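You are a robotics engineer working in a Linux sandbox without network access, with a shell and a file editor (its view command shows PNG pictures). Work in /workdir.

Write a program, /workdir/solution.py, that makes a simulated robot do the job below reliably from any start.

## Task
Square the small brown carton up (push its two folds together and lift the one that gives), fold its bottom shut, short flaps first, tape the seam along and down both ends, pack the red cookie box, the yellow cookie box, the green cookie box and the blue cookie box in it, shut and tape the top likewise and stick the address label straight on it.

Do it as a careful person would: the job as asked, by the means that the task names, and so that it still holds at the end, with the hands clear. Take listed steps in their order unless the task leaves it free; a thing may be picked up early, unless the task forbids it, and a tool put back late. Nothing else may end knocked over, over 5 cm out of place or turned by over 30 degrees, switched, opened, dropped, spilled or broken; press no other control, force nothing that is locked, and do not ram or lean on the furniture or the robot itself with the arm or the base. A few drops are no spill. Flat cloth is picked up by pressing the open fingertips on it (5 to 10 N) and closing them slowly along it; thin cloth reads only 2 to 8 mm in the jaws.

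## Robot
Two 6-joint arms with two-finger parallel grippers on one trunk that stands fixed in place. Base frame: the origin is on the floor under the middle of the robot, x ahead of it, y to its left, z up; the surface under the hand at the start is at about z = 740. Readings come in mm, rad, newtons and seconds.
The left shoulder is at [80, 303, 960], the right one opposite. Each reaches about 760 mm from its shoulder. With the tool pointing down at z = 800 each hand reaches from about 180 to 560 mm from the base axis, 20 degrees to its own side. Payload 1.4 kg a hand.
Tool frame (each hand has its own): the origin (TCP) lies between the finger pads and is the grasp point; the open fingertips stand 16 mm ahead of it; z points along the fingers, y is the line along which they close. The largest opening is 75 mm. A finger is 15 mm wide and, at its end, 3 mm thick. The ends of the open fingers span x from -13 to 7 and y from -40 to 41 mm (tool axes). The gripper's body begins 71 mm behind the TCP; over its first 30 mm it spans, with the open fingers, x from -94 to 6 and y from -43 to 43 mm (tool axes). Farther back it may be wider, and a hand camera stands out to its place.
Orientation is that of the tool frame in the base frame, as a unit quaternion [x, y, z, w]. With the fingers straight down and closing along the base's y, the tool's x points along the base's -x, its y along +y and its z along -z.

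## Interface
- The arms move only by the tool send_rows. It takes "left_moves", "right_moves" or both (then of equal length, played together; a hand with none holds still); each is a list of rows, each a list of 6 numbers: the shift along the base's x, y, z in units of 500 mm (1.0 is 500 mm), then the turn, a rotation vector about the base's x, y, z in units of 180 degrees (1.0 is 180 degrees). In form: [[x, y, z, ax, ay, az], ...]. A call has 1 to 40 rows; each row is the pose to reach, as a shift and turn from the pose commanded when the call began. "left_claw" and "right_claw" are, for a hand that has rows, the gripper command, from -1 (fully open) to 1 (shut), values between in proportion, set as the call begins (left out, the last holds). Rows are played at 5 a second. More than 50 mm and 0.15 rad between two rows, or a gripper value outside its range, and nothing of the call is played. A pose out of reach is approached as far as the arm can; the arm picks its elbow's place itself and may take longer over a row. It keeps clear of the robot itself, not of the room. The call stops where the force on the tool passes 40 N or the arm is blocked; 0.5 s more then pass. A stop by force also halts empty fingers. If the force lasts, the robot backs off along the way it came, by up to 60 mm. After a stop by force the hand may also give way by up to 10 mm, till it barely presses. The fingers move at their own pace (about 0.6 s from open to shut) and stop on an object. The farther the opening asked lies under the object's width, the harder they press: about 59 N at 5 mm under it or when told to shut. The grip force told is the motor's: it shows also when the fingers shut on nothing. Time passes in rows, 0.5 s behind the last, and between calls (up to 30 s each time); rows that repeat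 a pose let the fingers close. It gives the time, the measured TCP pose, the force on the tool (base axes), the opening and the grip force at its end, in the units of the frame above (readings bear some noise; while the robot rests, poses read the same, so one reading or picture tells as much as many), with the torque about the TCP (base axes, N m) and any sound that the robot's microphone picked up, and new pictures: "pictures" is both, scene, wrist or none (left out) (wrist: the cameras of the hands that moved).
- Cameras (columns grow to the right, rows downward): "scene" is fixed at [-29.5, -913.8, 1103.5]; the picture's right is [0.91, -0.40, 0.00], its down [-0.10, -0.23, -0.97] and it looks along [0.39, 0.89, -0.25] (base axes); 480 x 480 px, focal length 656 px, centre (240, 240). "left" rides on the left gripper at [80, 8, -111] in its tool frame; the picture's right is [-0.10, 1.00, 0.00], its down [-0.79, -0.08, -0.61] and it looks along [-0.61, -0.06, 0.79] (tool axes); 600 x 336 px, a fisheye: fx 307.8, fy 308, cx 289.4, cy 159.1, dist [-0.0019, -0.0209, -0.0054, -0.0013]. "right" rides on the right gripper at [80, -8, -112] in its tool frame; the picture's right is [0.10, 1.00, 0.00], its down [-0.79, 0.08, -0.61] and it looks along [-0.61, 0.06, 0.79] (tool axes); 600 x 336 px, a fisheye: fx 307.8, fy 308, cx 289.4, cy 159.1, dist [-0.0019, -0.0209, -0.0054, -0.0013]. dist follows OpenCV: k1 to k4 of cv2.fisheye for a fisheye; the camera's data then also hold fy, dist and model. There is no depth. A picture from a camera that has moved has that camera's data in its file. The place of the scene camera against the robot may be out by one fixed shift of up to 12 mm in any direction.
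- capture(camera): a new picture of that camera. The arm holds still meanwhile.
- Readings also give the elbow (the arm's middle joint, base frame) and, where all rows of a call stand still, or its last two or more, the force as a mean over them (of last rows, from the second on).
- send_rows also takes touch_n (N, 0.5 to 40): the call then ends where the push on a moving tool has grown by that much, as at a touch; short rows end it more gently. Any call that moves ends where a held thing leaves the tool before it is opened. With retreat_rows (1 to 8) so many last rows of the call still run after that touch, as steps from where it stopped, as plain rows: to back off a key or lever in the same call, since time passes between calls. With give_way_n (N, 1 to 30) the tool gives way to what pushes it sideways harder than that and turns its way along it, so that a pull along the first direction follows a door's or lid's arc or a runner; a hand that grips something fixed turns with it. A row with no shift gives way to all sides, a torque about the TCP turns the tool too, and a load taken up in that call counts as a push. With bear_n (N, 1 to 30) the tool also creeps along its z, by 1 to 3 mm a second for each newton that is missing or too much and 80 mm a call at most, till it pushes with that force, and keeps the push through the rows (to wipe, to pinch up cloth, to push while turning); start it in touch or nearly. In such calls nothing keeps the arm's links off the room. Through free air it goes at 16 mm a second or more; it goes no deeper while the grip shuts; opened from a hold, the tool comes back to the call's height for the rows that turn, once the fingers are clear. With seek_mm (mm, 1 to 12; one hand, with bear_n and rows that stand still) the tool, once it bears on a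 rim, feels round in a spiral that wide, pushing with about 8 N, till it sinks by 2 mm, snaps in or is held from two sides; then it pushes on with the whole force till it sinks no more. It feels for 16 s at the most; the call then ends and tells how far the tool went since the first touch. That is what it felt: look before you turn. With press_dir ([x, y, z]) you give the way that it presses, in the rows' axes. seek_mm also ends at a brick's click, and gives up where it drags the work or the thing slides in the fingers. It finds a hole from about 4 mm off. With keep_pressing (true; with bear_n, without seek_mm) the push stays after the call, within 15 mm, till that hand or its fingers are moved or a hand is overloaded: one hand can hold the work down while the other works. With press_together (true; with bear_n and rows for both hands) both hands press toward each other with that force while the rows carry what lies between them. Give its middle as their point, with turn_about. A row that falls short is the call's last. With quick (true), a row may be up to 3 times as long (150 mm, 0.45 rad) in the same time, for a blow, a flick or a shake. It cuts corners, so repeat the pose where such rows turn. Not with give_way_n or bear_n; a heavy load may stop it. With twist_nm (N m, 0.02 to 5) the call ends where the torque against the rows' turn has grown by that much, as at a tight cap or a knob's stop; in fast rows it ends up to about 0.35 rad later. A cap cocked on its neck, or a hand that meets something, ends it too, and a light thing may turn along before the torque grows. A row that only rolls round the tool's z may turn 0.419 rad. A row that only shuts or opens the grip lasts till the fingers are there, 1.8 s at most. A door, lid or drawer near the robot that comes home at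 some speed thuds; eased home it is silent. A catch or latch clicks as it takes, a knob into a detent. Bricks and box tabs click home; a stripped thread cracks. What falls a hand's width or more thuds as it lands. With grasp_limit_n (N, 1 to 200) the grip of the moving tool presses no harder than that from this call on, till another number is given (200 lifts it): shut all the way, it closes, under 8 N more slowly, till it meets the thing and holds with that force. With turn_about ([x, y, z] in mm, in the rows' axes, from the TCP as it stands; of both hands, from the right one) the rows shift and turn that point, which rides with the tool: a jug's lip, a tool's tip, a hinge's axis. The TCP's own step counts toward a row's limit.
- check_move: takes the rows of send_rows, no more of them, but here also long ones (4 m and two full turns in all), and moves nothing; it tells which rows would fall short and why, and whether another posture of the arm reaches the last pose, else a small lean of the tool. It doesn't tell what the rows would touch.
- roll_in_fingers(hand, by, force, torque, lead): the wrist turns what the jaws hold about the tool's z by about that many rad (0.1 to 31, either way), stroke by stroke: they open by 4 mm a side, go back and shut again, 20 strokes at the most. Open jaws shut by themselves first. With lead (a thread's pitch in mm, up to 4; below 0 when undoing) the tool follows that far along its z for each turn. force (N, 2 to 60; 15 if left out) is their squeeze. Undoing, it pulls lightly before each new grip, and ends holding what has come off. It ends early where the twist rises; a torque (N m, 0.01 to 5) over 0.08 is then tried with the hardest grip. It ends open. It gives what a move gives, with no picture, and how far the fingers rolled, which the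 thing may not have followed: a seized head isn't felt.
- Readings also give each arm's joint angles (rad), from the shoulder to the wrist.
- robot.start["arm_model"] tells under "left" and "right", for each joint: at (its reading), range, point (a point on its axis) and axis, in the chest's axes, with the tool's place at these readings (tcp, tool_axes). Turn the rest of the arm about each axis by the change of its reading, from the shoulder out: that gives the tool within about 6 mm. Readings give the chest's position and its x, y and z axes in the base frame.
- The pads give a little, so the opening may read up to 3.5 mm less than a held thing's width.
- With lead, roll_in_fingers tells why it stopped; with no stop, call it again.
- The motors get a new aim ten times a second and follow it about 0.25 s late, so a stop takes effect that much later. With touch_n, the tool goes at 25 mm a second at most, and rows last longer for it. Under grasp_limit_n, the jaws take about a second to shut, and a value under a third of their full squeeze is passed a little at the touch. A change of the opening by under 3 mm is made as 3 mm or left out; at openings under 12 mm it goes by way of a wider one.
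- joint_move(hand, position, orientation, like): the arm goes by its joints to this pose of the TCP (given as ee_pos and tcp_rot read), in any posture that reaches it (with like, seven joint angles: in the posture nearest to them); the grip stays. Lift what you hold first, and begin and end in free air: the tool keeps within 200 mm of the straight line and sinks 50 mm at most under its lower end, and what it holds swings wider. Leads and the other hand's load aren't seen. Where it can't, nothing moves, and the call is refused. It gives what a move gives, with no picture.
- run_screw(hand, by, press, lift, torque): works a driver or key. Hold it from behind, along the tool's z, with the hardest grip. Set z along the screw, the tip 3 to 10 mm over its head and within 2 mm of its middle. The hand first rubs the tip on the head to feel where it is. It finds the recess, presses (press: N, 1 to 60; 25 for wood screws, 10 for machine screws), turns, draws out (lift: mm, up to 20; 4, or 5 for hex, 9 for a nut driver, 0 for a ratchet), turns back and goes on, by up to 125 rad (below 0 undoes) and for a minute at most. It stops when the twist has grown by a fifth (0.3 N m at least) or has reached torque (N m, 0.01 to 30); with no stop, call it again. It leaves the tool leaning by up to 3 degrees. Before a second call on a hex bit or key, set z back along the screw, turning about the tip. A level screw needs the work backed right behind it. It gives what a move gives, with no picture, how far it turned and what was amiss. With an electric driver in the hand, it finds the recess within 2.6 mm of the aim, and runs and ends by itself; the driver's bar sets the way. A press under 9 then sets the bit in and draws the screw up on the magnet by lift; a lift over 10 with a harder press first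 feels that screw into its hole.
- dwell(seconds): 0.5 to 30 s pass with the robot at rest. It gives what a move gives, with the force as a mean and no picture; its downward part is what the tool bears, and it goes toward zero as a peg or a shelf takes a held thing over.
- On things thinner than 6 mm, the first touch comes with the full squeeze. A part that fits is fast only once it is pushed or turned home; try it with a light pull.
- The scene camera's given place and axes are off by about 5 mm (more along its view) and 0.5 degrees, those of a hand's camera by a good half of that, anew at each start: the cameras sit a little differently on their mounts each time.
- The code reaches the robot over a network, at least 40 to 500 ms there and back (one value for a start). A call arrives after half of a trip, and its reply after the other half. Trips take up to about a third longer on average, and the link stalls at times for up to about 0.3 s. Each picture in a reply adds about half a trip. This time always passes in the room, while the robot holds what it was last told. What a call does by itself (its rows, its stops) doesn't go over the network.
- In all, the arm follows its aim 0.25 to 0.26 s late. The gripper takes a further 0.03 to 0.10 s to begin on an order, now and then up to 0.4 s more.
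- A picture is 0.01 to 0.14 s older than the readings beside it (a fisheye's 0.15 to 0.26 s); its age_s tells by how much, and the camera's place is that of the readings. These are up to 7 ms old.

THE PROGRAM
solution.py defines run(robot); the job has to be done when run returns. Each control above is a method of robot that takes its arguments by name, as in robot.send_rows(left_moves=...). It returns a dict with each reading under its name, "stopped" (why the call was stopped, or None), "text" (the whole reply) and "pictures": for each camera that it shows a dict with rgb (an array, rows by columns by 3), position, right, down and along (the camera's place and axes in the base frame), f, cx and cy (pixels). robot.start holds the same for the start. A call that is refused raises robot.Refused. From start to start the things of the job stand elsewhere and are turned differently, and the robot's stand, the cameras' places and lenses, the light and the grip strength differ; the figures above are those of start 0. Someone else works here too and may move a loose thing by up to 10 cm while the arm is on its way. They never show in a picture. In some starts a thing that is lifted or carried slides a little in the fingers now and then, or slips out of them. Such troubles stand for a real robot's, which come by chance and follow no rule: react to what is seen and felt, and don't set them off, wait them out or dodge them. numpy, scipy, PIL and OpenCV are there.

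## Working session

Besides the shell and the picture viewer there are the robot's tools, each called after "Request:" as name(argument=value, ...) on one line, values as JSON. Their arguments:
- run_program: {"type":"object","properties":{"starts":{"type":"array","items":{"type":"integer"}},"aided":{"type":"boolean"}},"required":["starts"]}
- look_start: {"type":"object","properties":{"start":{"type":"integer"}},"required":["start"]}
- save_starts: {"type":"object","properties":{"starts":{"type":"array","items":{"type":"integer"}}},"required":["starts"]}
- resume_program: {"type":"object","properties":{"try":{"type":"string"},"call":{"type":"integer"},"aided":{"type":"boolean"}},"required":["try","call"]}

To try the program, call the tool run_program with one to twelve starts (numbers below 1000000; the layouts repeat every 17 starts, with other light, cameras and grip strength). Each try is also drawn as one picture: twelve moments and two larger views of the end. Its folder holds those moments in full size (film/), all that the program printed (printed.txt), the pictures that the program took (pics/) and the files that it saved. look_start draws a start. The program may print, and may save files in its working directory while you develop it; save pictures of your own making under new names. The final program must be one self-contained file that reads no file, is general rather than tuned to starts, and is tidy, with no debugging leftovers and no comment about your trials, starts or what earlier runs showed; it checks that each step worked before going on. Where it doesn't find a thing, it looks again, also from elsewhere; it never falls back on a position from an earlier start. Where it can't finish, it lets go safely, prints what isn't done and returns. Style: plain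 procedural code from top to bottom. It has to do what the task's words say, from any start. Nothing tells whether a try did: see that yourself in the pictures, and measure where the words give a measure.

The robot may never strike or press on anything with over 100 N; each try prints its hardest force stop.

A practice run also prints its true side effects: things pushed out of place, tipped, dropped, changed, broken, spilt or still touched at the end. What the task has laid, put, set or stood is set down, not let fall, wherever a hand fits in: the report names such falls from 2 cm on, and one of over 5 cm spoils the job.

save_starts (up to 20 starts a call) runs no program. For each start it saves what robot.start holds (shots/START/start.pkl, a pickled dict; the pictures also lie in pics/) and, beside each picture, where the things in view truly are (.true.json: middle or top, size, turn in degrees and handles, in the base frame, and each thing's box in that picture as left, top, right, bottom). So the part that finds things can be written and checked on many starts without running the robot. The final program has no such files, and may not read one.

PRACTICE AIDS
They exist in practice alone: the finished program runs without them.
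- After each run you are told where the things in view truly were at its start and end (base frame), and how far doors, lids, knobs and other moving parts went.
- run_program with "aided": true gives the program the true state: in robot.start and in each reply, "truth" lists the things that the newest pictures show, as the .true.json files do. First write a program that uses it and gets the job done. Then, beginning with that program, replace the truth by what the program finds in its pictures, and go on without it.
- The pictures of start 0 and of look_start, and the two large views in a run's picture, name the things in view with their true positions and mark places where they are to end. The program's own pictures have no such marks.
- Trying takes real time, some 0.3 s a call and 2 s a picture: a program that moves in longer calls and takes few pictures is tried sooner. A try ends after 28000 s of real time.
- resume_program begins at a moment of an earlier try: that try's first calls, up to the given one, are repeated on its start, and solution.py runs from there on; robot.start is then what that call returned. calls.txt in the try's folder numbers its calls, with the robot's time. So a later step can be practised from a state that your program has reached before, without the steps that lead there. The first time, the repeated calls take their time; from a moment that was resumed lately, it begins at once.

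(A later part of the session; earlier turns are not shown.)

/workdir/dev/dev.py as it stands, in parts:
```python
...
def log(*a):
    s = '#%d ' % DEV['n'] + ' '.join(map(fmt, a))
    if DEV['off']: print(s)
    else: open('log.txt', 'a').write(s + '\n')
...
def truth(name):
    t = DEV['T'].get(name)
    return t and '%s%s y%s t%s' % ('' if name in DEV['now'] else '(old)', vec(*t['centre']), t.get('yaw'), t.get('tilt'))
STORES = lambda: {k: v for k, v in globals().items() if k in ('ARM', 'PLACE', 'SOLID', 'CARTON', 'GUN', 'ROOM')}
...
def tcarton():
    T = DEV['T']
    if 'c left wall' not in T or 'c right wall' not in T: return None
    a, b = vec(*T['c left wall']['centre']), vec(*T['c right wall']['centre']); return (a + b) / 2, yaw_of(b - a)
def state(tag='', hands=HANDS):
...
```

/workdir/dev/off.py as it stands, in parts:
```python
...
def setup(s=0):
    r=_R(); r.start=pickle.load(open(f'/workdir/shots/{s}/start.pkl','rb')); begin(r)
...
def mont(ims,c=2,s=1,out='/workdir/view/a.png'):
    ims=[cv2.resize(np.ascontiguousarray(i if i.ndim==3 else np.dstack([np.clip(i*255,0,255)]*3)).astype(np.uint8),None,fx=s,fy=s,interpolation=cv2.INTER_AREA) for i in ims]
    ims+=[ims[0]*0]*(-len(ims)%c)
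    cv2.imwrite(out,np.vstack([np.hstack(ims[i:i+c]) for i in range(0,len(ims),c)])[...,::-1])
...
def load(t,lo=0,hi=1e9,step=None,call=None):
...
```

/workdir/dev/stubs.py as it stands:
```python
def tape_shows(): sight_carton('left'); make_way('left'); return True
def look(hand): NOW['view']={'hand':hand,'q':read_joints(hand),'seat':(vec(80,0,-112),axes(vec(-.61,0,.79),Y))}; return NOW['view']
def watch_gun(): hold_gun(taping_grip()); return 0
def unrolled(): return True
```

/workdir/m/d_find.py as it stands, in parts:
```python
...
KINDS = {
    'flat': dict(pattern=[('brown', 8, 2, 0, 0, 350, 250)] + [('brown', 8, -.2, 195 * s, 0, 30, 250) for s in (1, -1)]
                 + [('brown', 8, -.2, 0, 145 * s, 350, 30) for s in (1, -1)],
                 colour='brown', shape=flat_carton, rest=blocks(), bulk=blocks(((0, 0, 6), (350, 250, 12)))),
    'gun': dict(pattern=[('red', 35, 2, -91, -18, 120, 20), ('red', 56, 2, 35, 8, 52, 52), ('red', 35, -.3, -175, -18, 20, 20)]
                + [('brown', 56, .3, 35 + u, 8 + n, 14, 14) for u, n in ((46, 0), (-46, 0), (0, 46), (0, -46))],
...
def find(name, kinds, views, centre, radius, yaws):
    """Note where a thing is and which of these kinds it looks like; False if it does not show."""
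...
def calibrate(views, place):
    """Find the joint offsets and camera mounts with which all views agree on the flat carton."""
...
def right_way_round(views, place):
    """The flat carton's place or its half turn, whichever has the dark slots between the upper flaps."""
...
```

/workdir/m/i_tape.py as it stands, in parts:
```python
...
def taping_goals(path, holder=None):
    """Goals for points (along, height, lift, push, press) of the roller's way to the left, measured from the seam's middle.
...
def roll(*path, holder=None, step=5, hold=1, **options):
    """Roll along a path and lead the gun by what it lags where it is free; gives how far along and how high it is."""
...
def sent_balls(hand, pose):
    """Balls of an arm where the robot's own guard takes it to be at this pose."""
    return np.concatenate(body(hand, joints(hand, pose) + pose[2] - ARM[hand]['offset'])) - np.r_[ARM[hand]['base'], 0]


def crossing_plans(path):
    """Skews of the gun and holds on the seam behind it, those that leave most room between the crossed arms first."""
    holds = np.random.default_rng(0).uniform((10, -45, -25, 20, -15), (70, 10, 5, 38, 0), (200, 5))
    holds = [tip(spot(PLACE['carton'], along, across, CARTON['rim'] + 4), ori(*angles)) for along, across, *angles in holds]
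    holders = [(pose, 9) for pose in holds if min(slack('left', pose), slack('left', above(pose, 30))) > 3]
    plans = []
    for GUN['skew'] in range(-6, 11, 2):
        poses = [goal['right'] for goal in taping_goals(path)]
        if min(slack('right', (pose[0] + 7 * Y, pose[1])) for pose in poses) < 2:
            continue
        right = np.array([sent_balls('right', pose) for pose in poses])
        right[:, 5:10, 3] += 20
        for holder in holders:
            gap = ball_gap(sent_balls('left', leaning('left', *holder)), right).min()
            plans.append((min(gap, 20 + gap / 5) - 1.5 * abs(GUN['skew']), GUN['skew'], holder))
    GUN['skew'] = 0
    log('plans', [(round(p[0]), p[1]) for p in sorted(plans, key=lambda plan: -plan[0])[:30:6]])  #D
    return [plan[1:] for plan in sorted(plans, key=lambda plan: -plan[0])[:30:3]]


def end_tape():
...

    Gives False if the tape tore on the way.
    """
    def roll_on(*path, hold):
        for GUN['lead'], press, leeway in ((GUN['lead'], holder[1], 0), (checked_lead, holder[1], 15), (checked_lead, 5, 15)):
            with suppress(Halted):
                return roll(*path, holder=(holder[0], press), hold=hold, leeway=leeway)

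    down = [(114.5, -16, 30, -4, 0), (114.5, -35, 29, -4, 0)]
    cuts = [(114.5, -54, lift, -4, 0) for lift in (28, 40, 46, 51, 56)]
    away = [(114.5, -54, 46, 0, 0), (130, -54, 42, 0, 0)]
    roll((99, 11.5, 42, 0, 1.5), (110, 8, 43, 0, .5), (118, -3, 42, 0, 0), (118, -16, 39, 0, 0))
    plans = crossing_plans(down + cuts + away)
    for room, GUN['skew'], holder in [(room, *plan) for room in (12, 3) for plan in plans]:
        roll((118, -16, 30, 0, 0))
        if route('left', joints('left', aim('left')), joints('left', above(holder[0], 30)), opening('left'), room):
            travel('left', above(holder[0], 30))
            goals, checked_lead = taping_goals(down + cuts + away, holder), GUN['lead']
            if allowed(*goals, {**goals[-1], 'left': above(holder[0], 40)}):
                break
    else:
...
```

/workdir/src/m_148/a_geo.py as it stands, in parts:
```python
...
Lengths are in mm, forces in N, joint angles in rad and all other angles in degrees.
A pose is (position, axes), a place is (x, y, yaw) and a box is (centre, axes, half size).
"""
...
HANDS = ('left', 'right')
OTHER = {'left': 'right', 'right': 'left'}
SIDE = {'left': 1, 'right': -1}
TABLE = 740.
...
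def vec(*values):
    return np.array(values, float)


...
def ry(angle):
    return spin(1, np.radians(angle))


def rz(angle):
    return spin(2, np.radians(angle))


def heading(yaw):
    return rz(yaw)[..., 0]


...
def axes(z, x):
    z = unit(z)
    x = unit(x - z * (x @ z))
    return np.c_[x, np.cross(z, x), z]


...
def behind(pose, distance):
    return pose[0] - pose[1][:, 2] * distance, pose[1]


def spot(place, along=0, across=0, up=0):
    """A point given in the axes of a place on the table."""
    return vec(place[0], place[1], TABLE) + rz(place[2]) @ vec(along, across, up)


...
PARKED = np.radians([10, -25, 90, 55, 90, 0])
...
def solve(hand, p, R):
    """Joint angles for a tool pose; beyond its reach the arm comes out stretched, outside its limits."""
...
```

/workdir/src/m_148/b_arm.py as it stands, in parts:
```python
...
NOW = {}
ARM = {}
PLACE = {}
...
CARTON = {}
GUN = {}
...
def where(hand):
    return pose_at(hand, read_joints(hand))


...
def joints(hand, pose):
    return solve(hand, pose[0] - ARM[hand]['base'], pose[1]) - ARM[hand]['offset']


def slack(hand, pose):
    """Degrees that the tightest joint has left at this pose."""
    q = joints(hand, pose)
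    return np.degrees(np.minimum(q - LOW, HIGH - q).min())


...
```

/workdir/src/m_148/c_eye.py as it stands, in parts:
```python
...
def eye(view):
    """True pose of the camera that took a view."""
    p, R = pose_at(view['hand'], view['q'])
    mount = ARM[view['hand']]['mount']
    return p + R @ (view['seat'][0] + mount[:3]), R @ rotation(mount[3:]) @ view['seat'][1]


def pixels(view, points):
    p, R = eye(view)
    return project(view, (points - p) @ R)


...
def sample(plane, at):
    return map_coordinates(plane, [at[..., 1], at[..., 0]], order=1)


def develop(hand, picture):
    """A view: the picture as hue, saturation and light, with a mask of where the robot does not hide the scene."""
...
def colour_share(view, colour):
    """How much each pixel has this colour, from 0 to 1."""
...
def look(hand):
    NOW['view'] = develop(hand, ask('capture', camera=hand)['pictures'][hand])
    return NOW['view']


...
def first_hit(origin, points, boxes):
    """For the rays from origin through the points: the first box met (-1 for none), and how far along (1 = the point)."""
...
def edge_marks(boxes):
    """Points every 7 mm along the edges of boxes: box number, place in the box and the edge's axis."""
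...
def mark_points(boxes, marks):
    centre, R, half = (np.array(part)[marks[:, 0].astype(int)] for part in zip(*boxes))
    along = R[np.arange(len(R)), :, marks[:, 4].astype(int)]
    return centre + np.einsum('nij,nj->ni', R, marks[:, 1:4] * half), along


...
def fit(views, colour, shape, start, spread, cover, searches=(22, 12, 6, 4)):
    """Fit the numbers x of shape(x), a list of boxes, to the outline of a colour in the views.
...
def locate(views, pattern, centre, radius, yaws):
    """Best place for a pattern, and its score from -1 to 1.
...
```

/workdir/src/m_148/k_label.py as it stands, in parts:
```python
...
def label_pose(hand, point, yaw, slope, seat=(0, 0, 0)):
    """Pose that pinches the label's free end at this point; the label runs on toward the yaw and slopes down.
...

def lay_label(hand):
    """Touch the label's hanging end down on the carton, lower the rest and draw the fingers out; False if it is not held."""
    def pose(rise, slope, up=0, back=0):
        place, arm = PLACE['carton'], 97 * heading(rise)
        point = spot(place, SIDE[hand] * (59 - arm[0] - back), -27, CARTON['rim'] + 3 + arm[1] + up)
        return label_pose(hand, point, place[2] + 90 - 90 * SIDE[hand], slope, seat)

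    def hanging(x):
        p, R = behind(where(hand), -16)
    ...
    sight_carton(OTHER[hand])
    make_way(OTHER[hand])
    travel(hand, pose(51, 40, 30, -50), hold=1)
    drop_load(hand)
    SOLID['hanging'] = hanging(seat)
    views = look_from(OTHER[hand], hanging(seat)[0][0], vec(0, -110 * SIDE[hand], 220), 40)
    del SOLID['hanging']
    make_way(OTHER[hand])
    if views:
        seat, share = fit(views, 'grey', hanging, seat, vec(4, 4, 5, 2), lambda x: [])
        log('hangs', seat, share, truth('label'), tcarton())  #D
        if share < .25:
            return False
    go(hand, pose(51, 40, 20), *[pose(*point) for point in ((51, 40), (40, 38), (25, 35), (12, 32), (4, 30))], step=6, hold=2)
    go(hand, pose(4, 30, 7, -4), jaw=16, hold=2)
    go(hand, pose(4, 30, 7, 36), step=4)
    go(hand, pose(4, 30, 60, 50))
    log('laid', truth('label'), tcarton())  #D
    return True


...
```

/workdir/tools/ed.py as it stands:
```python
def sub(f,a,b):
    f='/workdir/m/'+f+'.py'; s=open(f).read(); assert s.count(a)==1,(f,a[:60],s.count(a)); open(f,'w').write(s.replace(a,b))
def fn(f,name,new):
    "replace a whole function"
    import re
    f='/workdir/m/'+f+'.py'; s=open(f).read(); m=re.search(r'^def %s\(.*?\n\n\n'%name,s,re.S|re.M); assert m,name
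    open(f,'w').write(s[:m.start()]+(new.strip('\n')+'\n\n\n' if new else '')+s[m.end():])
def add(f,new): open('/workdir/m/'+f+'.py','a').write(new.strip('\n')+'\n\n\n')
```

```bash
cd /workdir && sed -n 1,264p m/i_tape.py; cat dev/sim.py
```

```text
# ---------------------------------------------------------------- taping

def on_gun(place, grip):
    """Pose of the hand that has this grip on the lying gun."""
    return spot(place, *grip[0][:2], 29), rz(place[2]) @ grip[1]


def taping_grip():
    return vec(-40, -18, 0), ori(180, 10.5 if CARTON['rim'] > 150 else 1.5)


def grip_fits(place, grip, spare):
    pose = on_gun(place, grip)
    return fits('right', (pose, above(pose, 55)), 60, ('gun',), spare, spare)


def lying_gun(place):
    return carried((spot(place, up=29), rz(place[2])), GUN_BALLS)


def gun_room(place, zone=()):
    """Distance of the lying gun from all other things, from the boxes of a zone and from the table's edge."""
    balls = lying_gun(place)
    found = [(box_distance(balls[:, :3], box) - balls[:, 3]).min() for box in around('gun') + list(zone)]
    return min(found + [on_table(vec(*spot(place, u, n)[:2], 0)) + 20 for u, n in ((-20, 0), (120, -40))])


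def gun_places(near, zone=(), spare=9):
    """Free places at which the right hand can grip the gun for taping, those near a place first."""
    places = np.random.default_rng(0).uniform((200, -620, -180), (600, -100, 180), (5000, 3))
    off = np.abs(wrap(places[:, 2] - yaw_of((places[:, :2] - shoulder('right')[:2]).T)))
    places = places[(off > 60) & (off < 135)]
    for place in places[np.argsort(length(places[:, :2] - near[:2]) + np.abs(wrap(places[:, 2] - near[2])))]:
        if gun_room(place, zone) > 2 * spare and grip_fits(place, taping_grip(), spare):
            yield place


def gun_drag(start, goal):
    """Poses in which the right hand drags the gun by its handle from start to goal; None if it cannot."""
    step = vec(*(goal - start)[:2], wrap(goal[2] - start[2]))
    room = min(12, gun_room(start) - 2, gun_room(goal) - 2)
    ways = ([start + step * s + bow * 4 * s * (1 - s) for s in np.linspace(0, 1, 10)]
            for bow in (0, 30 * Y, -30 * Y, 60 * Y, 60 * (Y - X), 60 * (Y + X)))
    way = next((way for way in ways if all(gun_room(place) > room for place in way[1:-1])), [])
    grips = [(vec(pitch * .8 - 82, -18, 0), ori(0, pitch)) for pitch in (10, 0, 20, -10, 30, -20, 40)]
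    grips += [(vec(-70, -18, 0), ori(180, pitch)) for pitch in (10, 20, 30)]
    for seat in grips if way else ():
        poses = [on_gun(place, seat) for place in way]
        if fits('right', poses + [above(poses[0], 55), above(poses[-1], 55)], 60, ('gun',), 6):
            return poses
    return None


def grasp_gun(seat):
    """Shut the right hand on the gun's handle; False if the gun has moved or was missed."""
    before = PLACE['gun']
    travel('right', above(on_gun(before, seat), 55), jaw=60, hold=1)
    if not confirm('gun', [look('right')], before) or length((PLACE['gun'] - before)[:2]) > 20:
        return False
    pose = on_gun(PLACE['gun'], seat)
    go('right', above(pose, 35), pose, step=12, hold=1)
    if 17 < grip('right', 0) < 27:
        return True
    leave_gun()
    return False


def leave_gun():
    grip('right', 60)
    drop_load('right')
    go('right', above(aim('right'), 55))


@contextmanager
def gun_may_slip():
    """Open the hand and look for the gun if it slips out."""
    try:
        yield
    except Slipped:
        log('gun lost', truth('gun'))  #D
        PLACE['gun'] = vec(*where('right')[0][:2], 0)
        SOLID.pop('gun', None)
        grip('right', 60)
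        drop_load('right')
        sight('gun', hands=['right'])


def drag_gun(plans, towards=(380, -300)):
    """Drag the gun by the first of these (poses, goal); where there is none, draw it towards a point by its hub."""
    place, plan = PLACE['gun'], next((plan for plan in plans if plan[0]), None)
    if plan is None:
        return draw('gun', draw_plans('gun', spot(place, 14, -3, 56), ['right'], gun_room,
                                      lambda place: -3 * length(place[:2] - towards)), 8, 4)
    poses, goal = plan
    with gun_may_slip():
        if grasp_gun(((poses[0][0] - spot(place, up=29)) @ rz(place[2]), rz(-place[2]) @ poses[0][1])):
            go('right', *[pushing('right', above(pose, 2), (pose[0], 2 * Z)) for pose in poses], step=15, turn=5, hold=2)
            put('gun', goal)
            leave_gun()
            log('dragged gun', goal, truth('gun'))  #D


def watch_gun():
    """See by its red hub how far the gun has slid and tipped in the fingers, and note that in the grip."""
    def misses(x, edge):
        G = R @ turn.T @ ry(x[2])
        start, ways = (eye(view)[0] - p) @ G + at - (35 + x[0], 8 + x[1], 26), rays(view, edge[edge[:, 1] > 2]) @ G
        return np.r_[3 * (length(start - ways * start[2] / ways[:, 2:]) - 36.5), x / 10]

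    drop_load('right')
    view, (p, R), (at, turn) = look('right'), where('right'), taping_grip()
    blobs = cv2.findContours((colour_share(view, 'red') > .5).astype(np.uint8), cv2.RETR_EXTERNAL, cv2.CHAIN_APPROX_NONE)[0]
    edges = [cv2.convexHull(blob)[:, 0] for blob in blobs if cv2.contourArea(blob) > 1500]
    if not edges or opening('right') < 12:
        raise Slipped('the tape gun slipped from the hand')
    seats = [least_squares(misses, np.zeros(3), loss='cauchy', args=[edge]) for edge in edges if edge[:, 1].min() < 3]
    GUN['seats'] += [seat.x for seat in seats if np.median(np.abs(seat.fun)) < 1]
    slid = GUN['seats'][-1] - np.clip(GUN['seats'][0], -5, 5) if GUN['seats'] else np.zeros(3)
    log('seat', *[(s.x, round(np.median(np.abs(s.fun)), 1)) for s in seats], slid)  #D
    far = length(slid * (1, 0, 2))
    hold_gun((at - X * slid[0], ry(-slid[2]) @ turn) if far > 3 else (at, turn))
    return far


def raise_gun():
    """Lift the gripped gun upright to the right end wall; if it has slid far by then, lay it down again."""
    GUN.update(taken=PLACE['gun'], seats=[], lead=np.zeros(3), skew=0)
    watch_gun()
    del SOLID['gun']
    go('right', gun_pose(spot(PLACE['gun'], *ROLLER[:2], 85), rz(PLACE['gun'][2])), step=12, hold=1)
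    gunstate('lifted')  #D
    travel('right', taping_goals([(-160, -54, 78, 0, 0)])[0]['right'])
    if watch_gun() > 7:
        put_gun_down(GUN['taken'])


def take_gun():
    """Take the gun up with the taping grip, first turning it on the table so that the wrist can."""
    for _ in range(10):
        place = sight('gun', hands=['right'])
        if not grip_fits(place, taping_grip(), 3):
            drag_gun((gun_drag(place, goal), goal) for spare in (9, 5) for goal in gun_places(place, (), spare))
        elif grasp_gun(taping_grip()):
            with gun_may_slip():
                raise_gun()
        if ARM['right']['holds']:
            return
    raise RuntimeError('the tape gun could not be taken')


def put_gun_down(place):
    hold_gun(GUN['grip'])
    roller = spot(place, *ROLLER[:2], 29)
    with gun_may_slip():
        travel('right', gun_pose(roller + 56 * Z, rz(place[2])), hold=1)
        go('right', gun_pose(roller + 4 * Z, rz(place[2])), on_gun(place, GUN['grip']), step=8, hold=2)
        put('gun', place)
        leave_gun()
    log('gun down', place, truth('gun'))  #D


def park_gun():
    """Lay the gun down clear of where the carton is turned over, ready to be taken again."""
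    drop_load('right')
    poses = [squeezing(TURNING_PLACE, *point)['right'] for point in ((105, 105, 140), (70, -75, 105), (88, -75, 124))]
    hand = np.concatenate([body('right', joints('right', pose), 0)[2] for pose in poses])
    goal = max(gun_places(GUN['taken'], [block((410, 0, 0), (0, 0, 0), (230, 270, 200))]), default=GUN['taken'],
               key=lambda place: min(ball_gap(hand, lying_gun(place)), 15) + min(gun_room(place), 40) / 4)
    put_gun_down(goal)
    if length((PLACE['gun'] - goal)[:2]) > 30:
        take_gun()
        put_gun_down(goal)


def drags_home(place, within):
    """Drags to where the gun was found, or to places within this distance of it, the nearest first."""
    steps = [0 * X] + [far * heading(yaw) for far in (15, 28, 55, 90) if far < within for yaw in (0, 180, -90, 90)]
    goals = [GUN['home'] + step + yaw * Z for step in steps for yaw in (0, -9, 9)]
    return ((gun_drag(place, goal), goal) for goal in goals if gun_room(goal) > 0)


def lay_gun_down():
    drop_load('right')
    put_gun_down(next((place for place in gun_places(GUN['home']) if any(poses for poses, _ in drags_home(place, 20))), GUN['taken']))


def return_gun():
    """Drag the gun back to where it was found."""
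    for _ in range(6):
        place = sight('gun')
        off = length((place - GUN['home'])[:2])
        if abs(wrap(place[2] - GUN['home'][2])) > 18:
            drag_gun(drags_home(place, 100))
        elif off > 36:
            drag_gun(drags_home(place, off - 15), GUN['home'][:2])
        else:
            return make_way('right')
    raise RuntimeError('the tape gun could not be put back')


def taping_goals(path, holder=None):
    """Goals for points (along, height, lift, push, press) of the roller's way to the left, measured from the seam's middle.

    holder is the pose and the force with which the left hand keeps the carton still.
    """
    place = PLACE['carton']
    way = -heading(place[2])
    goals = []
    for along, height, lift, push, press in path:
        roller = spot(place, *vec(-along, 0, CARTON['rim'] + 3 + height) + GUN['lead'])
        goals.append({'right': gun_pose(roller, gun_axes(place[2] + 180 + GUN['skew'], lift), push * way - press * Z)})
        if holder:
            goals[-1]['left'] = leaning('left', *holder, -.7 * push * way)
    return goals


def roll(*path, holder=None, step=5, hold=1, **options):
    """Roll along a path and lead the gun by what it lags where it is free; gives how far along and how high it is."""
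    move(*taping_goals(path, holder), step=step, hold=hold, **options)
    watch_gun()
    along, height, _, push, press = path[-1]
    place, (p, R) = PLACE['carton'], where('right')
    felt = (p + R @ ((ROLLER - GUN['grip'][0]) @ GUN['grip'][1]) - spot(place, up=CARTON['rim'] + 3)) @ rz(place[2])
    GUN['lead'] = np.clip(GUN['lead'] + .55 * (vec(-along, 0, height) - felt) * (push == 0, 1, press == 0), -15, 15)
    gunstate(path[-1])  #D
    return -felt[0], felt[2]


def unrolled():
    """Whether tape has been heard to unroll, and not to tear."""
    sounds = heard()
    return 'rip' in sounds and 'snap' not in sounds


def start_tape(lid):
    """Stick the tape's end to the right end wall and roll it up and on to the seam; False if it did not take or tore."""
    depth = -60 if CARTON['rim'] > 150 else -54
    for along in (-145, -130, -119):
        roll((along, depth, 78, 0, 0))
    heard()
    for push in (1.5, 3, 4.5, 5.5, 6.5):
        roll((-114.5, depth, 78, push, 0), holder=lid, hold=int(push) + 1)
        if push > 4 and 'rip' in heard():
            break
    roll((-114.5, depth + 8, 76, min(push, 5), 0), holder=lid, step=3)
    heard()
    for height, lift in ((-33, 70), (-15, 63)):
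        roll((-114.5, height, lift, min(push, 5), 0), holder=lid, step=4)
    if not unrolled():
        return False
    if not any(roll((-114.5, 0, 60, 1.5, 0), (-111, height, 58, 1, 0), (-90, height, 56, 0, 0), holder=lid)[0] > -101
               for height in (9, 14, 19)):
        raise RuntimeError('the tape gun did not get over the edge')
    move(*taping_goals([(-90, 11.5, 56, 0, press) for press in (2, 4, 6, 7.5)]), hold=2)
    if roll((-52, 11.5, 56, 0, 7.5))[1] < -9:
        raise RuntimeError('the roller does not rest on the seam')
    return unrolled()


def sent_balls(hand, pose):
    """Balls of an arm where the robot's own guard takes it to be at this pose."""
    return np.concatenate(body(hand, joints(hand, pose) + pose[2] - ARM[hand]['offset'])) - np.r_[ARM[hand]['base'], 0]


# kinematic dry run: python3 dev/sim.py LAYOUTS SEEDS [first step] ; reports planning failures and brushes with foreign things
import os; os.environ['OMP_NUM_THREADS']=os.environ['OPENBLAS_NUM_THREADS']='1'
exec(open('/workdir/dev/off.py').read())
sys.path.insert(0,'/workdir/tools'); from lay import layout
K={0:((336,10,260),(644,86,0),(442,-260,20)),1:((410,12,269),(756,-2,5),0),3:((329,1,274),(672,10,5),(358,-278,15)),4:((440,-45,259),(812,-130,5),0),5:((408,51,296),(752,158,5),0),
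6:((435,70,273),(696,162,10),0),7:((276,22,265),(672,-30,5),0),8:((391,99,96),(800,-38,5),0),9:((276,77,291),(704,126,0),0),10:((264,9,274),(628,-14,10),0),13:((299,-49,267),(636,-74,0),0),
16:((455,9,265),(840,-70,0),(485,-319,7)),11:(0,(750,0,0),0),12:((440,30,270),(790,0,5),0),14:(0,(680,0,5),(380,-250,10)),15:((420,0,178),(780,0,5),0),2:((230,250,315),(567,513,45),0)}
if os.path.exists('/workdir/dev/K.py'): exec(open('/workdir/dev/K.py').read())
OUT=[]; dice=None
def world(s,seed):
    global dice
    dice=np.random.default_rng(s*1000+seed); setup(); T=layout(s); f,l,g=K[s]
    def t(k,d=0): return (*T[k]['centre'][:2],T[k]['yaw']+d)
    P=dict(flat=f or (*spot(t('small brown carton'),75)[:2],t('small brown carton')[2]),leaflet=l,gun=g or t('red tape gun'),label=t('address label',90),**{c:t(c+' cookie box') for c in COOKIES})
    base=dice.normal(0,15,2)*(seed>0)
    for k,p in P.items(): put(k,vec(*p)+(*base,0))
    for k in P if seed else ():
        p=PLACE[k]
        def gap():
            pts=mark_points(SOLID[k],edge_marks(SOLID[k]))[0]; return min(box_distance(pts,b).min() for b in around(k) if b is not SOLID['trunk'][0])
        g0=gap()
        for _ in range(30):
            put(k,p+dice.normal(0,1,3)*((25,25,60) if k in COOKIES else (10,30,2) if k=='leaflet' else (15,15,5)))
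            if gap()>=min(12,g0) and g0>0: break
        else: put(k,p)
    mark_table()
    for h in HANDS:
        offs(h,np.radians(dice.normal(0,1,6)*(.3,.3,.4,2.8,1.6,2))*(seed>0))
        ARM[h].update(aim=home(h)+(0,),sent=home(h)+(0,))
def offs(h,o):
    q=solve(h,vec(350,300*SIDE[h],850),DOWN); ARM[h].update(offset=o,base=frames(h,q)[-1][0]-frames(h,q+o)[-1][0])
def stack(): return [f.name for f in traceback.extract_stack() if '/m/' in f.filename]
OWN=dict(draw=COOKIES+('gun',),take_cookie=COOKIES,rearrange=COOKIES,draw_cookie=COOKIES,grasp_gun=('gun',),drag_gun=('gun',),leave_gun=('gun',),take_gun=('gun',),put_gun_down=('gun',),peel_label=('label',))
class Sim:
    def check_move(self,**a): DEV['track']={}; return dict(stopped=None,text='')
    def send_rows(self,**a):
        st=stack(); r={k:v for k,v in NOW.items() if k.startswith(('left_','right_','t'))}; r.update(stopped=None,text='',heard='rip snap'); r.pop('truth',0)
        for h in HANDS:
            if h+'_moves' in a:
                p,R,_=ARM[h]['sent']; row=np.array(a[h+'_moves'][-1]); p=p+row[:3]*500; R=rotation(row[3:]*np.pi)@R
                r[h+'_ee_pos']=p; r[h+'_tcp_rot']=Rotation.from_matrix(R).as_quat()
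                if h in DEV['track']: r[h+'_joint angles']=np.insert(joints(h,DEV['track'][h][-1]),2,0)
            if h+'_claw' in a: r[h+'_opening']=max((1-a[h+'_claw'])*37.5,54 if 'take_cookie' in st else 22 if 'grasp_gun' in st else 2)
        for h,L in DEV['track'].items():
            q=np.array([joints(h,p) for p in L]); w=r[h+'_opening']; names=list(SOLID)+['arm']; free='travel' in st
            own=() if free else ('flat','carton','table')+sum((OWN.get(f,()) for f in st),())
            g={k:round(float(clearance(h,q,w,[x for x in names if x!=k]).min())) for k in SOLID if k not in own}
            g={k:v for k,v in g.items() if v<THR}; m=np.degrees(np.minimum(q-LOW,HIGH-q).min(0))
            if len(g)>4: g={'self':min(g.values())}
            if m.min()<0: g['J%d'%(m.argmin()+1)]=round(m.min())
            if g: OUT.append('%s%s %s %s'%([f for f in st if f not in('go','move','ask','travel','shift','grip')][-1],'*'*free,h[0],','.join('%s=%d'%x for x in g.items())))
        DEV['track']={}
        return r
THR=int(os.environ.get('THR',2)); VERB=os.environ.get('V')
def watch(h,pose): DEV['track'].setdefault(h,[]).append(pose)
def log(*a):
    if VERB and a[0] not in('   r','!','?') or a[0] in('NO WAY','REACH'): OUT.append(' '.join(map(fmt,a)))
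def look(hand): NOW['view']={'hand':hand,'q':read_joints(hand),'seat':(vec(80,0,-112),axes(vec(-.61,0,.79),Y))}; return NOW['view']
def confirm(name,views,place,*a): put(name,place[:3]+dice.normal(0,1,3)*(2,2,.7)); return True
def find(name,kinds,views,*a): return confirm(name,views,PLACE[name])
def fit(views,colour,shape,start,*a): return vec(*start),1
def locate(views,pattern,centre,*a): return vec(*centre[:2],0),1
def share_of(*a,**k): return 1
_fold=fold_shut
def fold_shut():
    _fold(); set_carton(PLACE['carton']+(-6,0,-3.5)+dice.normal(0,1,3)*(4,3,2))
STEPS=[(n,fold_shut if f is _fold else f) for n,f in STEPS]
if os.path.exists('/workdir/dev/stubs.py'): exec(open('/workdir/dev/stubs.py').read())
def one(a):
    OUT.clear(); world(*a); ROBOT['link']=Sim(); DEV.update(dry=True,track={},n=0); t=time.time()
    for h in HANDS: NOW[h+'_joint angles']=np.insert(joints(h,aim(h)),2,0)
    try:
        for k,(_,f) in list(enumerate(STEPS))[1:int(os.environ.get('STOP',99))]: f()
        res='ok'
    except RuntimeError as e: res='FAIL %d %s %s'%(k,e,[f.name for f in traceback.extract_tb(e.__traceback__)][2:4])
    return '%d.%d %s n%d %.0fs | %s'%(*a,res,DEV['n'],time.time()-t,('\n   ' if VERB else '; ').join(dict.fromkeys(OUT)))
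if __name__=='__main__':
    import multiprocessing as mp
    with mp.Pool(2) as p:
        for r in p.imap(one,[(s,k) for s in eval(sys.argv[1]) for k in eval(sys.argv[2])]): print(r if VERB else r[:330],flush=True)
```

```bash
cd /workdir && sed -i 's/\[f.name for f in traceback.extract_tb(e.__traceback__)\]\[2:4\]/[(f.name,f.lineno) for f in traceback.extract_tb(e.__traceback__)][2:5]/' dev/sim.py && (V=1 STOP=13 python3 dev/sim.py "[5]" "[13]" | grep "FAIL\|plans\|REACH" & V=1 STOP=13 python3 dev/sim.py "[0]" "[20]" | grep "FAIL\|plans\|REACH"; V=1 STOP=13 python3 dev/sim.py "[11]" "[24]" | grep "FAIL\|plans\|REACH"; wait); cat dev/stubs.py; grep -n "LOW\b.*=\|HIGH\b.*=" m/a_geo.py; sed -n '336,420p' m/i_tape.py
```

```text
0.20 FAIL 6 a pose lies out of the right arm's reach [('roll_tape', 347), ('end_tape', 298), ('roll', 219)] n142 5s | carry red [300.1 317.6 -91.4] left (0, -8, 0) [313.5 392.1 59.5]
   REACH right [449.2 198.2 1075. ] [66.9 78.9 14.1 -20.7 162.6 -66.8]
5.13 FAIL 12 a pose lies out of the right arm's reach [('roll_tape', 347), ('end_tape', 298), ('roll', 219)] n320 15s | carry blue [548.4 173.2 -152. ] left (180, 18, 0) [450.7 440.4 46.3]
   plans [(0, 8), (-4, 10), (-5, 8), (-6, 8), (-7, 10)]
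   REACH right [427.3 218. 976.6] [69.3 82.5 19.8 -14.7 165.4 -54.1]
11.24 FAIL 12 a pose lies out of the right arm's reach [('roll_tape', 347), ('end_tape', 298), ('roll', 219)] n320 16s | carry red [499.5 281.2 -107. ] left (0, -8, 0) [410.5 432.5 91.9]
   plans [(16, 0), (13, 0), (11, 0), (11, 4), (9, 2)]
   REACH right [431.1 220.8 969. ] [69.5 85.2 16.9 -14.5 164.5 -56.1]
def tape_shows(): sight_carton('left'); make_way('left'); return True
def look(hand): NOW['view']={'hand':hand,'q':read_joints(hand),'seat':(vec(80,0,-112),axes(vec(-.61,0,.79),Y))}; return NOW['view']
def watch_gun(): hold_gun(taping_grip()); return 0
def unrolled(): return True
125:LOW = np.radians([-148, -42, 28, -88, 2, -118])
126:HIGH = np.radians([173, 118, 175, 88, 178, 118])


def roll_tape(lid):
    """Roll one strip up the right end wall, along the seam and down the left one; False if it is not whole."""
    if not start_tape((lid, 14)):
        roll((-135, 55, 62, 0, 0), step=20)
        return False
    go('left', lid, *[(lid[0] - heading(PLACE['carton'][2]) * back + Z * up, lid[1]) for back, up in ((20, 30), (180, 60))])
    make_way('left', 12)
    for along, lift in ((-10, 50), (40, 45), (88, 40)):
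        roll((along, 11.5, lift, 0, 7.5), step=8)
    return end_tape() & tape_shows()


def tape_seam():
    """Tape the flaps that the left hand keeps down, if need be anew."""
    for _ in range(4):
        lid = lid_pose(PLACE['carton'], -66, 14, 0, 56, 39)
        if length(aim('left')[0] - lid[0]) > 40:
            travel('left', above(lid[:2], 35), jaw=56)
            go('left', lid, step=10, hold=1)
        if not ARM['right']['holds']:
            take_gun()
        with gun_may_slip():
            if roll_tape(aim('left')):
                return
    raise RuntimeError('the tape does not lie along the seam')
```

```bash
cd /workdir && cat > /tmp/a.py <<'E'
exec(open('/workdir/dev/off.py').read())
import json
S=134
setup(S)
st=pickle.load(open(f'/workdir/shots/{S}/start.pkl','rb'))
seat={h:develop(h,st['pictures'][h])['seat'] for h in HANDS}
def view_of(f,other=None):
    h='left' if 'left' in f else 'right'
    j=json.load(open(f[:-4]+'.json')); j['rgb']=cv2.imread(f)[...,::-1].copy()
    R=axes(vec(*j['along']),vec(*j['right']))@seat[h][1].T; p=vec(*j['position'])-R@seat[h][0]
    NOW[h+'_joint angles']=np.insert(solve(h,p,R),2,0)
    NOW[OTHER[h]+'_joint angles']=np.insert(PARKED if other is None else other,2,0)
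    return develop(h,j)
fs=[f for f in sorted(glob.glob(f'/workdir/runs/149_start{S}/pics/*.png')) if 0<int(f.split('/')[-1][:3])<=80]
views=[view_of(f) for f in fs]
place,score=locate(views, KINDS['flat']['pattern'], (400, 100), 320, range(0, 180, 4))
place, share = calibrate(views, right_way_round(views, calibrate(views, place)[0])); print(place,share)
cal={h:{k:ARM[h][k] for k in ('offset','mount','base')} for h in HANDS}
load('147_start117',0,0,step=14)
for h in HANDS: ARM[h].update(cal[h]); NOW[h+'_opening']=75
v=[view_of(f'/workdir/runs/149_start{S}/pics/{n}_left.png') for n in (572,574)]
print(find('carton',[KINDS['carton']],v,spot(PLACE['carton']),150,PLACE['carton'][2]+np.arange(-48,49,4)),PLACE['carton'])
hand='right'
pl=PLACE['carton']; arm=97*heading(51)
point = spot(pl, SIDE[hand] * (59 - arm[0] +50), -27, CARTON['rim'] + 3 + arm[1] + 30)
pose=label_pose(hand, point, pl[2] + 90 - 90 * SIDE[hand], 40)
NOW['right_opening']=0
w=view_of(f'/workdir/runs/149_start{S}/pics/578_left.png',joints(hand,pose))
def hanging(x):
    p, R = behind(where(hand), -16)
    R = R @ axes(X, -SIDE[hand] * Y).T @ rz(x[2]) @ ry(x[3])
    return [(p + R @ vec(42 + x[0], x[1], 0), R, vec(57, 38, .1))]
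x,share=fit([w],'grey',hanging,vec(0,0,0,11),vec(4,4,5,2),lambda x:[]); print(x,share)
x1,s1=fit([w],'grey',hanging,vec(0,0,0,11),vec(12,6,5,2),lambda x:[],(30,20,12,6)); print(x1,s1)
im=cv2.resize(w['rgb']*(.6+.4*w['open'][...,None]),None,fx=2,fy=2).astype(np.uint8)
for xx,c in ((x,(255,0,0)),(x1,(0,0,255))):
    b=hanging(xx)
    for p in pixels(w,mark_points(b,edge_marks(b))[0]): cv2.circle(im,(p*2).astype(int).tolist(),2,c,-1)
L=[cv2.imread(f'/workdir/runs/149_start{S}/pics/{n}_right.png')[...,::-1] for n in (589,591)]
mont([im[:336],np.hstack(L)],1)
E
tools/o
```

```text
[490.4 -18.5 177.4] 0.8902850137909899
#0 carton 101 [411.8 -25.6 -89.4 1.6] 0.88 miss [-5.2 -5.1 -1.7]
True [411.8 -25.6 -89.4]
[ 1.5  2.6  0.7 10.7] 0.5135135135135135
[ 3.8  2.7  0.6 11.1] 0.5405405405405406
```

View /workdir/view/a.png

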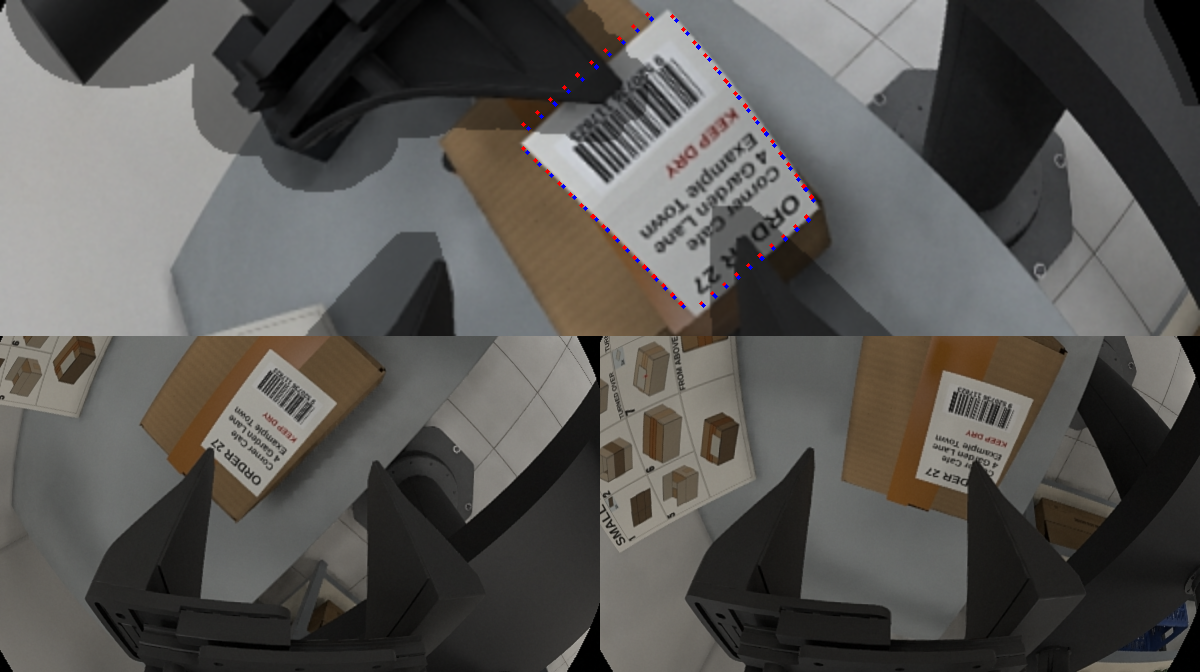

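```bash
cd /workdir && cat > /tmp/a.py <<'E'
exec(open('/workdir/dev/off.py').read())
edge=[(99, 11.5, 42, 0, 1.5), (110, 8, 43, 0, .5), (118, -3, 42, 0, 0), (118, -16, 39, 0, 0)]
for d in sorted(glob.glob('/workdir/runs/14[78]_*')):
    saved,raw,st=pickle.load(open(d+'/state.pkl','rb'))
    L=open(d+'/log.txt').read()
    for m in re.finditer(r'#(\d+) plans',L):
        n=int(m[1])
        if -1-n not in saved: continue
        st=pickle.loads(zlib.decompress(saved[-1-n]))
        for k,v in STORES().items(): v.clear(); v.update(st.get(k,{}))
        o=[]
        for GUN['skew'] in (-6,-3,0,3,6):
            o.append(round(min(slack('right',g['right']) for g in taping_goals(edge))))
        print(d[-3:],CARTON['rim'],PLACE['carton'],GUN['lead'],o)
E
tools/o
```

```text
102 175 [410.1 -22.1 -94. ] [-1.1 -1.1 -6.6] [3, 15, 23, 30, 32]
102 101 [409.8 -19.9 -88.3] [ -2.1  -3.2 -15. ] [9, 18, 21, 24, 26]
105 175 [410.8 -22.5 -91.3] [ 0.7 -1.3 -4.7] [23, 25, 28, 30, 33]
110 175 [408.7 -23.6 -91.2] [-0.   0.2 -4.1] [20, 22, 25, 27, 30]
110 101 [404.9 -19.1 -85.6] [-0.6  1.  -4.2] [16, 18, 21, 23, 26]
111 175 [402.  -22.2 -92.2] [-0.3  0.5 -4.4] [15, 24, 27, 29, 32]
111 101 [402.2 -21.4 -86.3] [ 0.2  1.2 -5.1] [18, 21, 23, 26, 29]
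112 175 [399.8 -15.9 -93.3] [-0.8  1.  -4.2] [6, 17, 22, 25, 27]
112 101 [403.2 -23.  -85. ] [-0.4  0.8 -4.6] [16, 18, 21, 23, 26]
113 175 [404.4 -19.2 -89.5] [ 0.2  0.5 -4.7] [20, 23, 25, 28, 30]
113 101 [408.3 -19.8 -85.8] [ 0.4 -0.6 -3.1] [17, 20, 22, 25, 27]
114 175 [411.7 -25.4 -94.1] [ 0.3  1.5 -5.2] [11, 20, 23, 26, 28]
114 101 [413.8 -22.4 -87.5] [-0.5  1.1 -4.4] [15, 18, 20, 23, 25]
115 175 [408.8 -19.1 -89.1] [-0.4  0.9 -6.1] [24, 26, 29, 32, 34]
115 101 [408.4 -18.7 -86.4] [-0.3 -0.3 -6.6] [18, 21, 23, 26, 28]
116 175 [402.  -19.1 -88.5] [ 0.5  0.2 -5.7] [19, 22, 24, 27, 29]
116 101 [404.5 -17.9 -84.5] [ 0.3  0.6 -5.4] [15, 17, 20, 22, 25]
117 175 [413.3 -21.9 -91. ] [ 0.7  0.3 -4.4] [20, 23, 25, 28, 30]
117 101 [417.7 -17.5 -88.1] [-1.2  0.5 -4.7] [15, 17, 20, 22, 25]
118 175 [402.3 -21.9 -91.1] [ 0.5  0.1 -5.7] [16, 20, 22, 25, 27]
118 101 [404.8 -19.2 -86.2] [-0.5  0.5 -5.4] [14, 16, 19, 21, 24]
119 175 [409.1 -22.  -92.8] [-1.3  0.5 -4.9] [0, 13, 22, 28, 30]
119 101 [405.5 -21.5 -88.8] [-1.9  0.7 -6.2] [7, 17, 20, 23, 25]
120 175 [404.9 -19.1 -93.3] [-0.6  0.2 -4.5] [3, 14, 22, 25, 27]
120 101 [409.4 -19.4 -88.2] [-0.8  1.2 -5.4] [11, 17, 19, 22, 24]
122 175 [405.7 -26.3 -92.9] [ 1.3  0.7 -3.6] [17, 21, 24, 26, 29]
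122 101 [406.1 -20.2 -85.8] [ 0.9  0.3 -4.1] [16, 18, 21, 23, 26]
123 175 [408.4 -24.  -91.6] [ 0.2 -0.8 -5.4] [18, 22, 25, 27, 30]
123 101 [410.2 -20.9 -87.9] [ 0.2 -0.4 -4.5] [15, 18, 20, 23, 25]
124 175 [403.7 -19.9 -91.5] [-0.1  0.3 -5. ] [10, 16, 18, 21, 23]
124 101 [408.  -21.5 -87.5] [ 0.3  1.2 -3.2] [11, 13, 16, 18, 21]
125 175 [413.7 -22.1 -90.1] [-0.4  0.2 -4.2] [19, 22, 24, 27, 29]
125 101 [409.4 -21.5 -87. ] [ 0.1  0.8 -3.6] [14, 16, 19, 21, 24]
126 175 [407.9 -19.8 -90.1] [ 0.1  0.7 -5. ] [19, 22, 24, 27, 30]
126 101 [405.  -21.  -86.3] [ 0.1  0.5 -5.1] [16, 19, 21, 24, 26]
127 175 [409.4 -23.3 -90. ] [ 0.7  1.5 -4. ] [18, 20, 23, 25, 28]
127 101 [408.4 -13.4 -85.6] [ 0.9  1.4 -4.9] [13, 16, 18, 21, 23]
128 175 [401.9 -17.5 -93.4] [-1.9 -0.  -5.3] [-10, 10, 19, 26, 28]
128 101 [407.8 -23.4 -85.2] [-1.2  0.4 -4.6] [17, 20, 22, 25, 27]
129 175 [402.4 -22.3 -92.2] [ 0.2 -0.  -3.3] [11, 18, 20, 23, 25]
129 101 [406.8 -19.8 -85.2] [-0.2  0.3 -4.1] [13, 16, 18, 21, 23]
135 175 [407.2 -24.6 -91. ] [ 0.5 -0.1 -4.6] [9, 17, 20, 23, 25]
135 101 [409.5 -22.9 -88.5] [ 1.1  0.2 -3.8] [9, 15, 18, 20, 23]
```

```bash
cd /workdir && cat > /tmp/e.py <<'E'
exec(open('tools/ed.py').read())
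sub('i_tape','''def crossing_plans(path):''','''def in_reach(path):
    return all(slack('right', (goal['right'][0] + 7 * Y, goal['right'][1])) > 2 for goal in taping_goals(path))


def crossing_plans(path):''')
sub('i_tape','''        poses = [goal['right'] for goal in taping_goals(path)]
        if min(slack('right', (pose[0] + 7 * Y, pose[1])) for pose in poses) < 2:
            continue
        right = np.array([sent_balls('right', pose) for pose in poses])
''','''        if not in_reach(path):
            continue
        right = np.array([sent_balls('right', goal['right']) for goal in taping_goals(path)])
''')
sub('i_tape','''    down = [(114.5, -16, 30, -4, 0)''','''    edge = [(99, 11.5, 42, 0, 1.5), (110, 8, 43, 0, .5), (118, -3, 42, 0, 0), (118, -16, 39, 0, 0)]
    down = [(114.5, -16, 30, -4, 0)''')
sub('i_tape','''    roll((99, 11.5, 42, 0, 1.5), (110, 8, 43, 0, .5), (118, -3, 42, 0, 0), (118, -16, 39, 0, 0))
''','''    while GUN['skew'] < 9 and not in_reach(edge):
        GUN['skew'] += 3
    roll(*edge)
''')
sub('k_label','''def lay_label(hand):''','''def label_shows(view, label):
    """Whether paper, not the carton behind it, shows where the label should hang."""
    centre, R, _ = label
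    at = pixels(view, np.array([centre + R @ vec(u, n, 0) for u in range(-30, 31, 10) for n in range(-24, 25, 8)]))
    return sample(colour_share(view, 'grey'), at).mean() > .5


def lay_label(hand):''')
sub('k_label','''    if views:
        seat, share = fit(views, 'grey', hanging, seat, vec(4, 4, 5, 2), lambda x: [])
        log('hangs', seat, share, truth('label'), tcarton())  #D
        if share < .25:
            return False
''','''    if views:
        if not label_shows(views[0], *hanging(seat)):
            return False
        seat, _ = fit(views, 'grey', hanging, seat, vec(4, 4, 5, 2), lambda x: [])
        log('hangs', seat, truth('label'), tcarton())  #D
''')
E
python3 /tmp/e.py; echo "def label_shows(*a): return True" >> dev/stubs.py
cat > /tmp/a.py <<'E'
exec(open('/workdir/dev/off.py').read())
edge=[(99, 11.5, 42, 0, 1.5), (110, 8, 43, 0, .5), (118, -3, 42, 0, 0), (118, -16, 39, 0, 0)]
o=[]
for d in sorted(glob.glob('/workdir/runs/14[78]_*')):
    saved,raw,st=pickle.load(open(d+'/state.pkl','rb'))
    L=open(d+'/log.txt').read()
    for m in re.finditer(r'#(\d+) plans',L):
        n=int(m[1])
        if -1-n not in saved: continue
        st=pickle.loads(zlib.decompress(saved[-1-n]))
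        for k,v in STORES().items(): v.clear(); v.update(st.get(k,{}))
        GUN['skew']=0; o.append(int(in_reach(edge)))
print(o)
hand='right'
def hanging(x):
    p, R = behind(where(hand), -16)
    R = R @ axes(X, -SIDE[hand] * Y).T @ rz(x[2]) @ ry(x[3])
    return [(p + R @ vec(42 + x[0], x[1], 0), R, vec(57, 38, .1))]
for name,w,now,arm,solid,pr in pickle.load(open('/tmp/hang.pkl','rb')):
    NOW.update(now); ARM.update(arm)
    c,R,_=hanging(vec(0,0,0,11))[0]
    pts=np.array([c+R@vec(u,n,0) for u in range(-30,31,10) for n in range(-24,25,8)])
    # what would show without the label: the same carton points in the view taken just before
    k,t=first_hit(eye(w)[0],pts,solid['carton']); back=eye(w)[0]+(pts-eye(w)[0])*np.where(k>=0,t,(eye(w)[0][2]-TABLE)/(eye(w)[0][2]-pts[:,2]))[:,None]
    pos=sample(colour_share(w,'grey'),pixels(w,pts)).mean(); neg=-1
    if name!='133':
        d=glob.glob(f'/workdir/runs/14[78]_start{name}')[-1].split('/')[-1]
        v=[v for v in load(d,w['n']-8,w['n']-1,step=14) if v['hand']=='left'][0]
        at=pixels(v,back); neg=np.average(sample(colour_share(v,'grey'),at),weights=sample(v['open'],at)+1e-9)
    print(name,'%.2f %.2f;'%(pos,neg),end=' ')
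E
tools/o; for c in "5 13" "0 20" "11 24"; do set -- $c; python3 dev/sim.py "[$1]" "[$2]"; done
```

```text
[1, 1, 1, 1, 1, 1, 1, 1, 1, 1, 1, 1, 1, 1, 1, 1, 1, 1, 1, 1, 1, 1, 1, 1, 1, 1, 1, 1, 1, 1, 1, 1, 1, 1, 1, 1, 1, 1, 1, 1, 1, 1, 1]
102 0.97 0.00; 110 0.99 0.00; 111 1.00 0.00; 112 0.98 0.00; 113 1.00 0.00; 114 0.94 0.00; 115 1.00 0.00; 116 1.00 0.00; 117 0.95 0.00; 118 1.00 0.00; 119 1.00 0.00; 120 1.00 0.00; 122 1.00 0
5.13 FAIL 12 the left hand cannot steady the carton behind the gun [('roll_tape', 353), ('end_tape', 314)] n321 15s | roll_tape l J4=-1; travel_both* r gun=0; turn_over r gun=0
0.20 FAIL 6 the left hand cannot steady the carton behind the gun [('roll_tape', 353), ('end_tape', 314)] n143 5s | 
11.24 ok n375 19s | 
```

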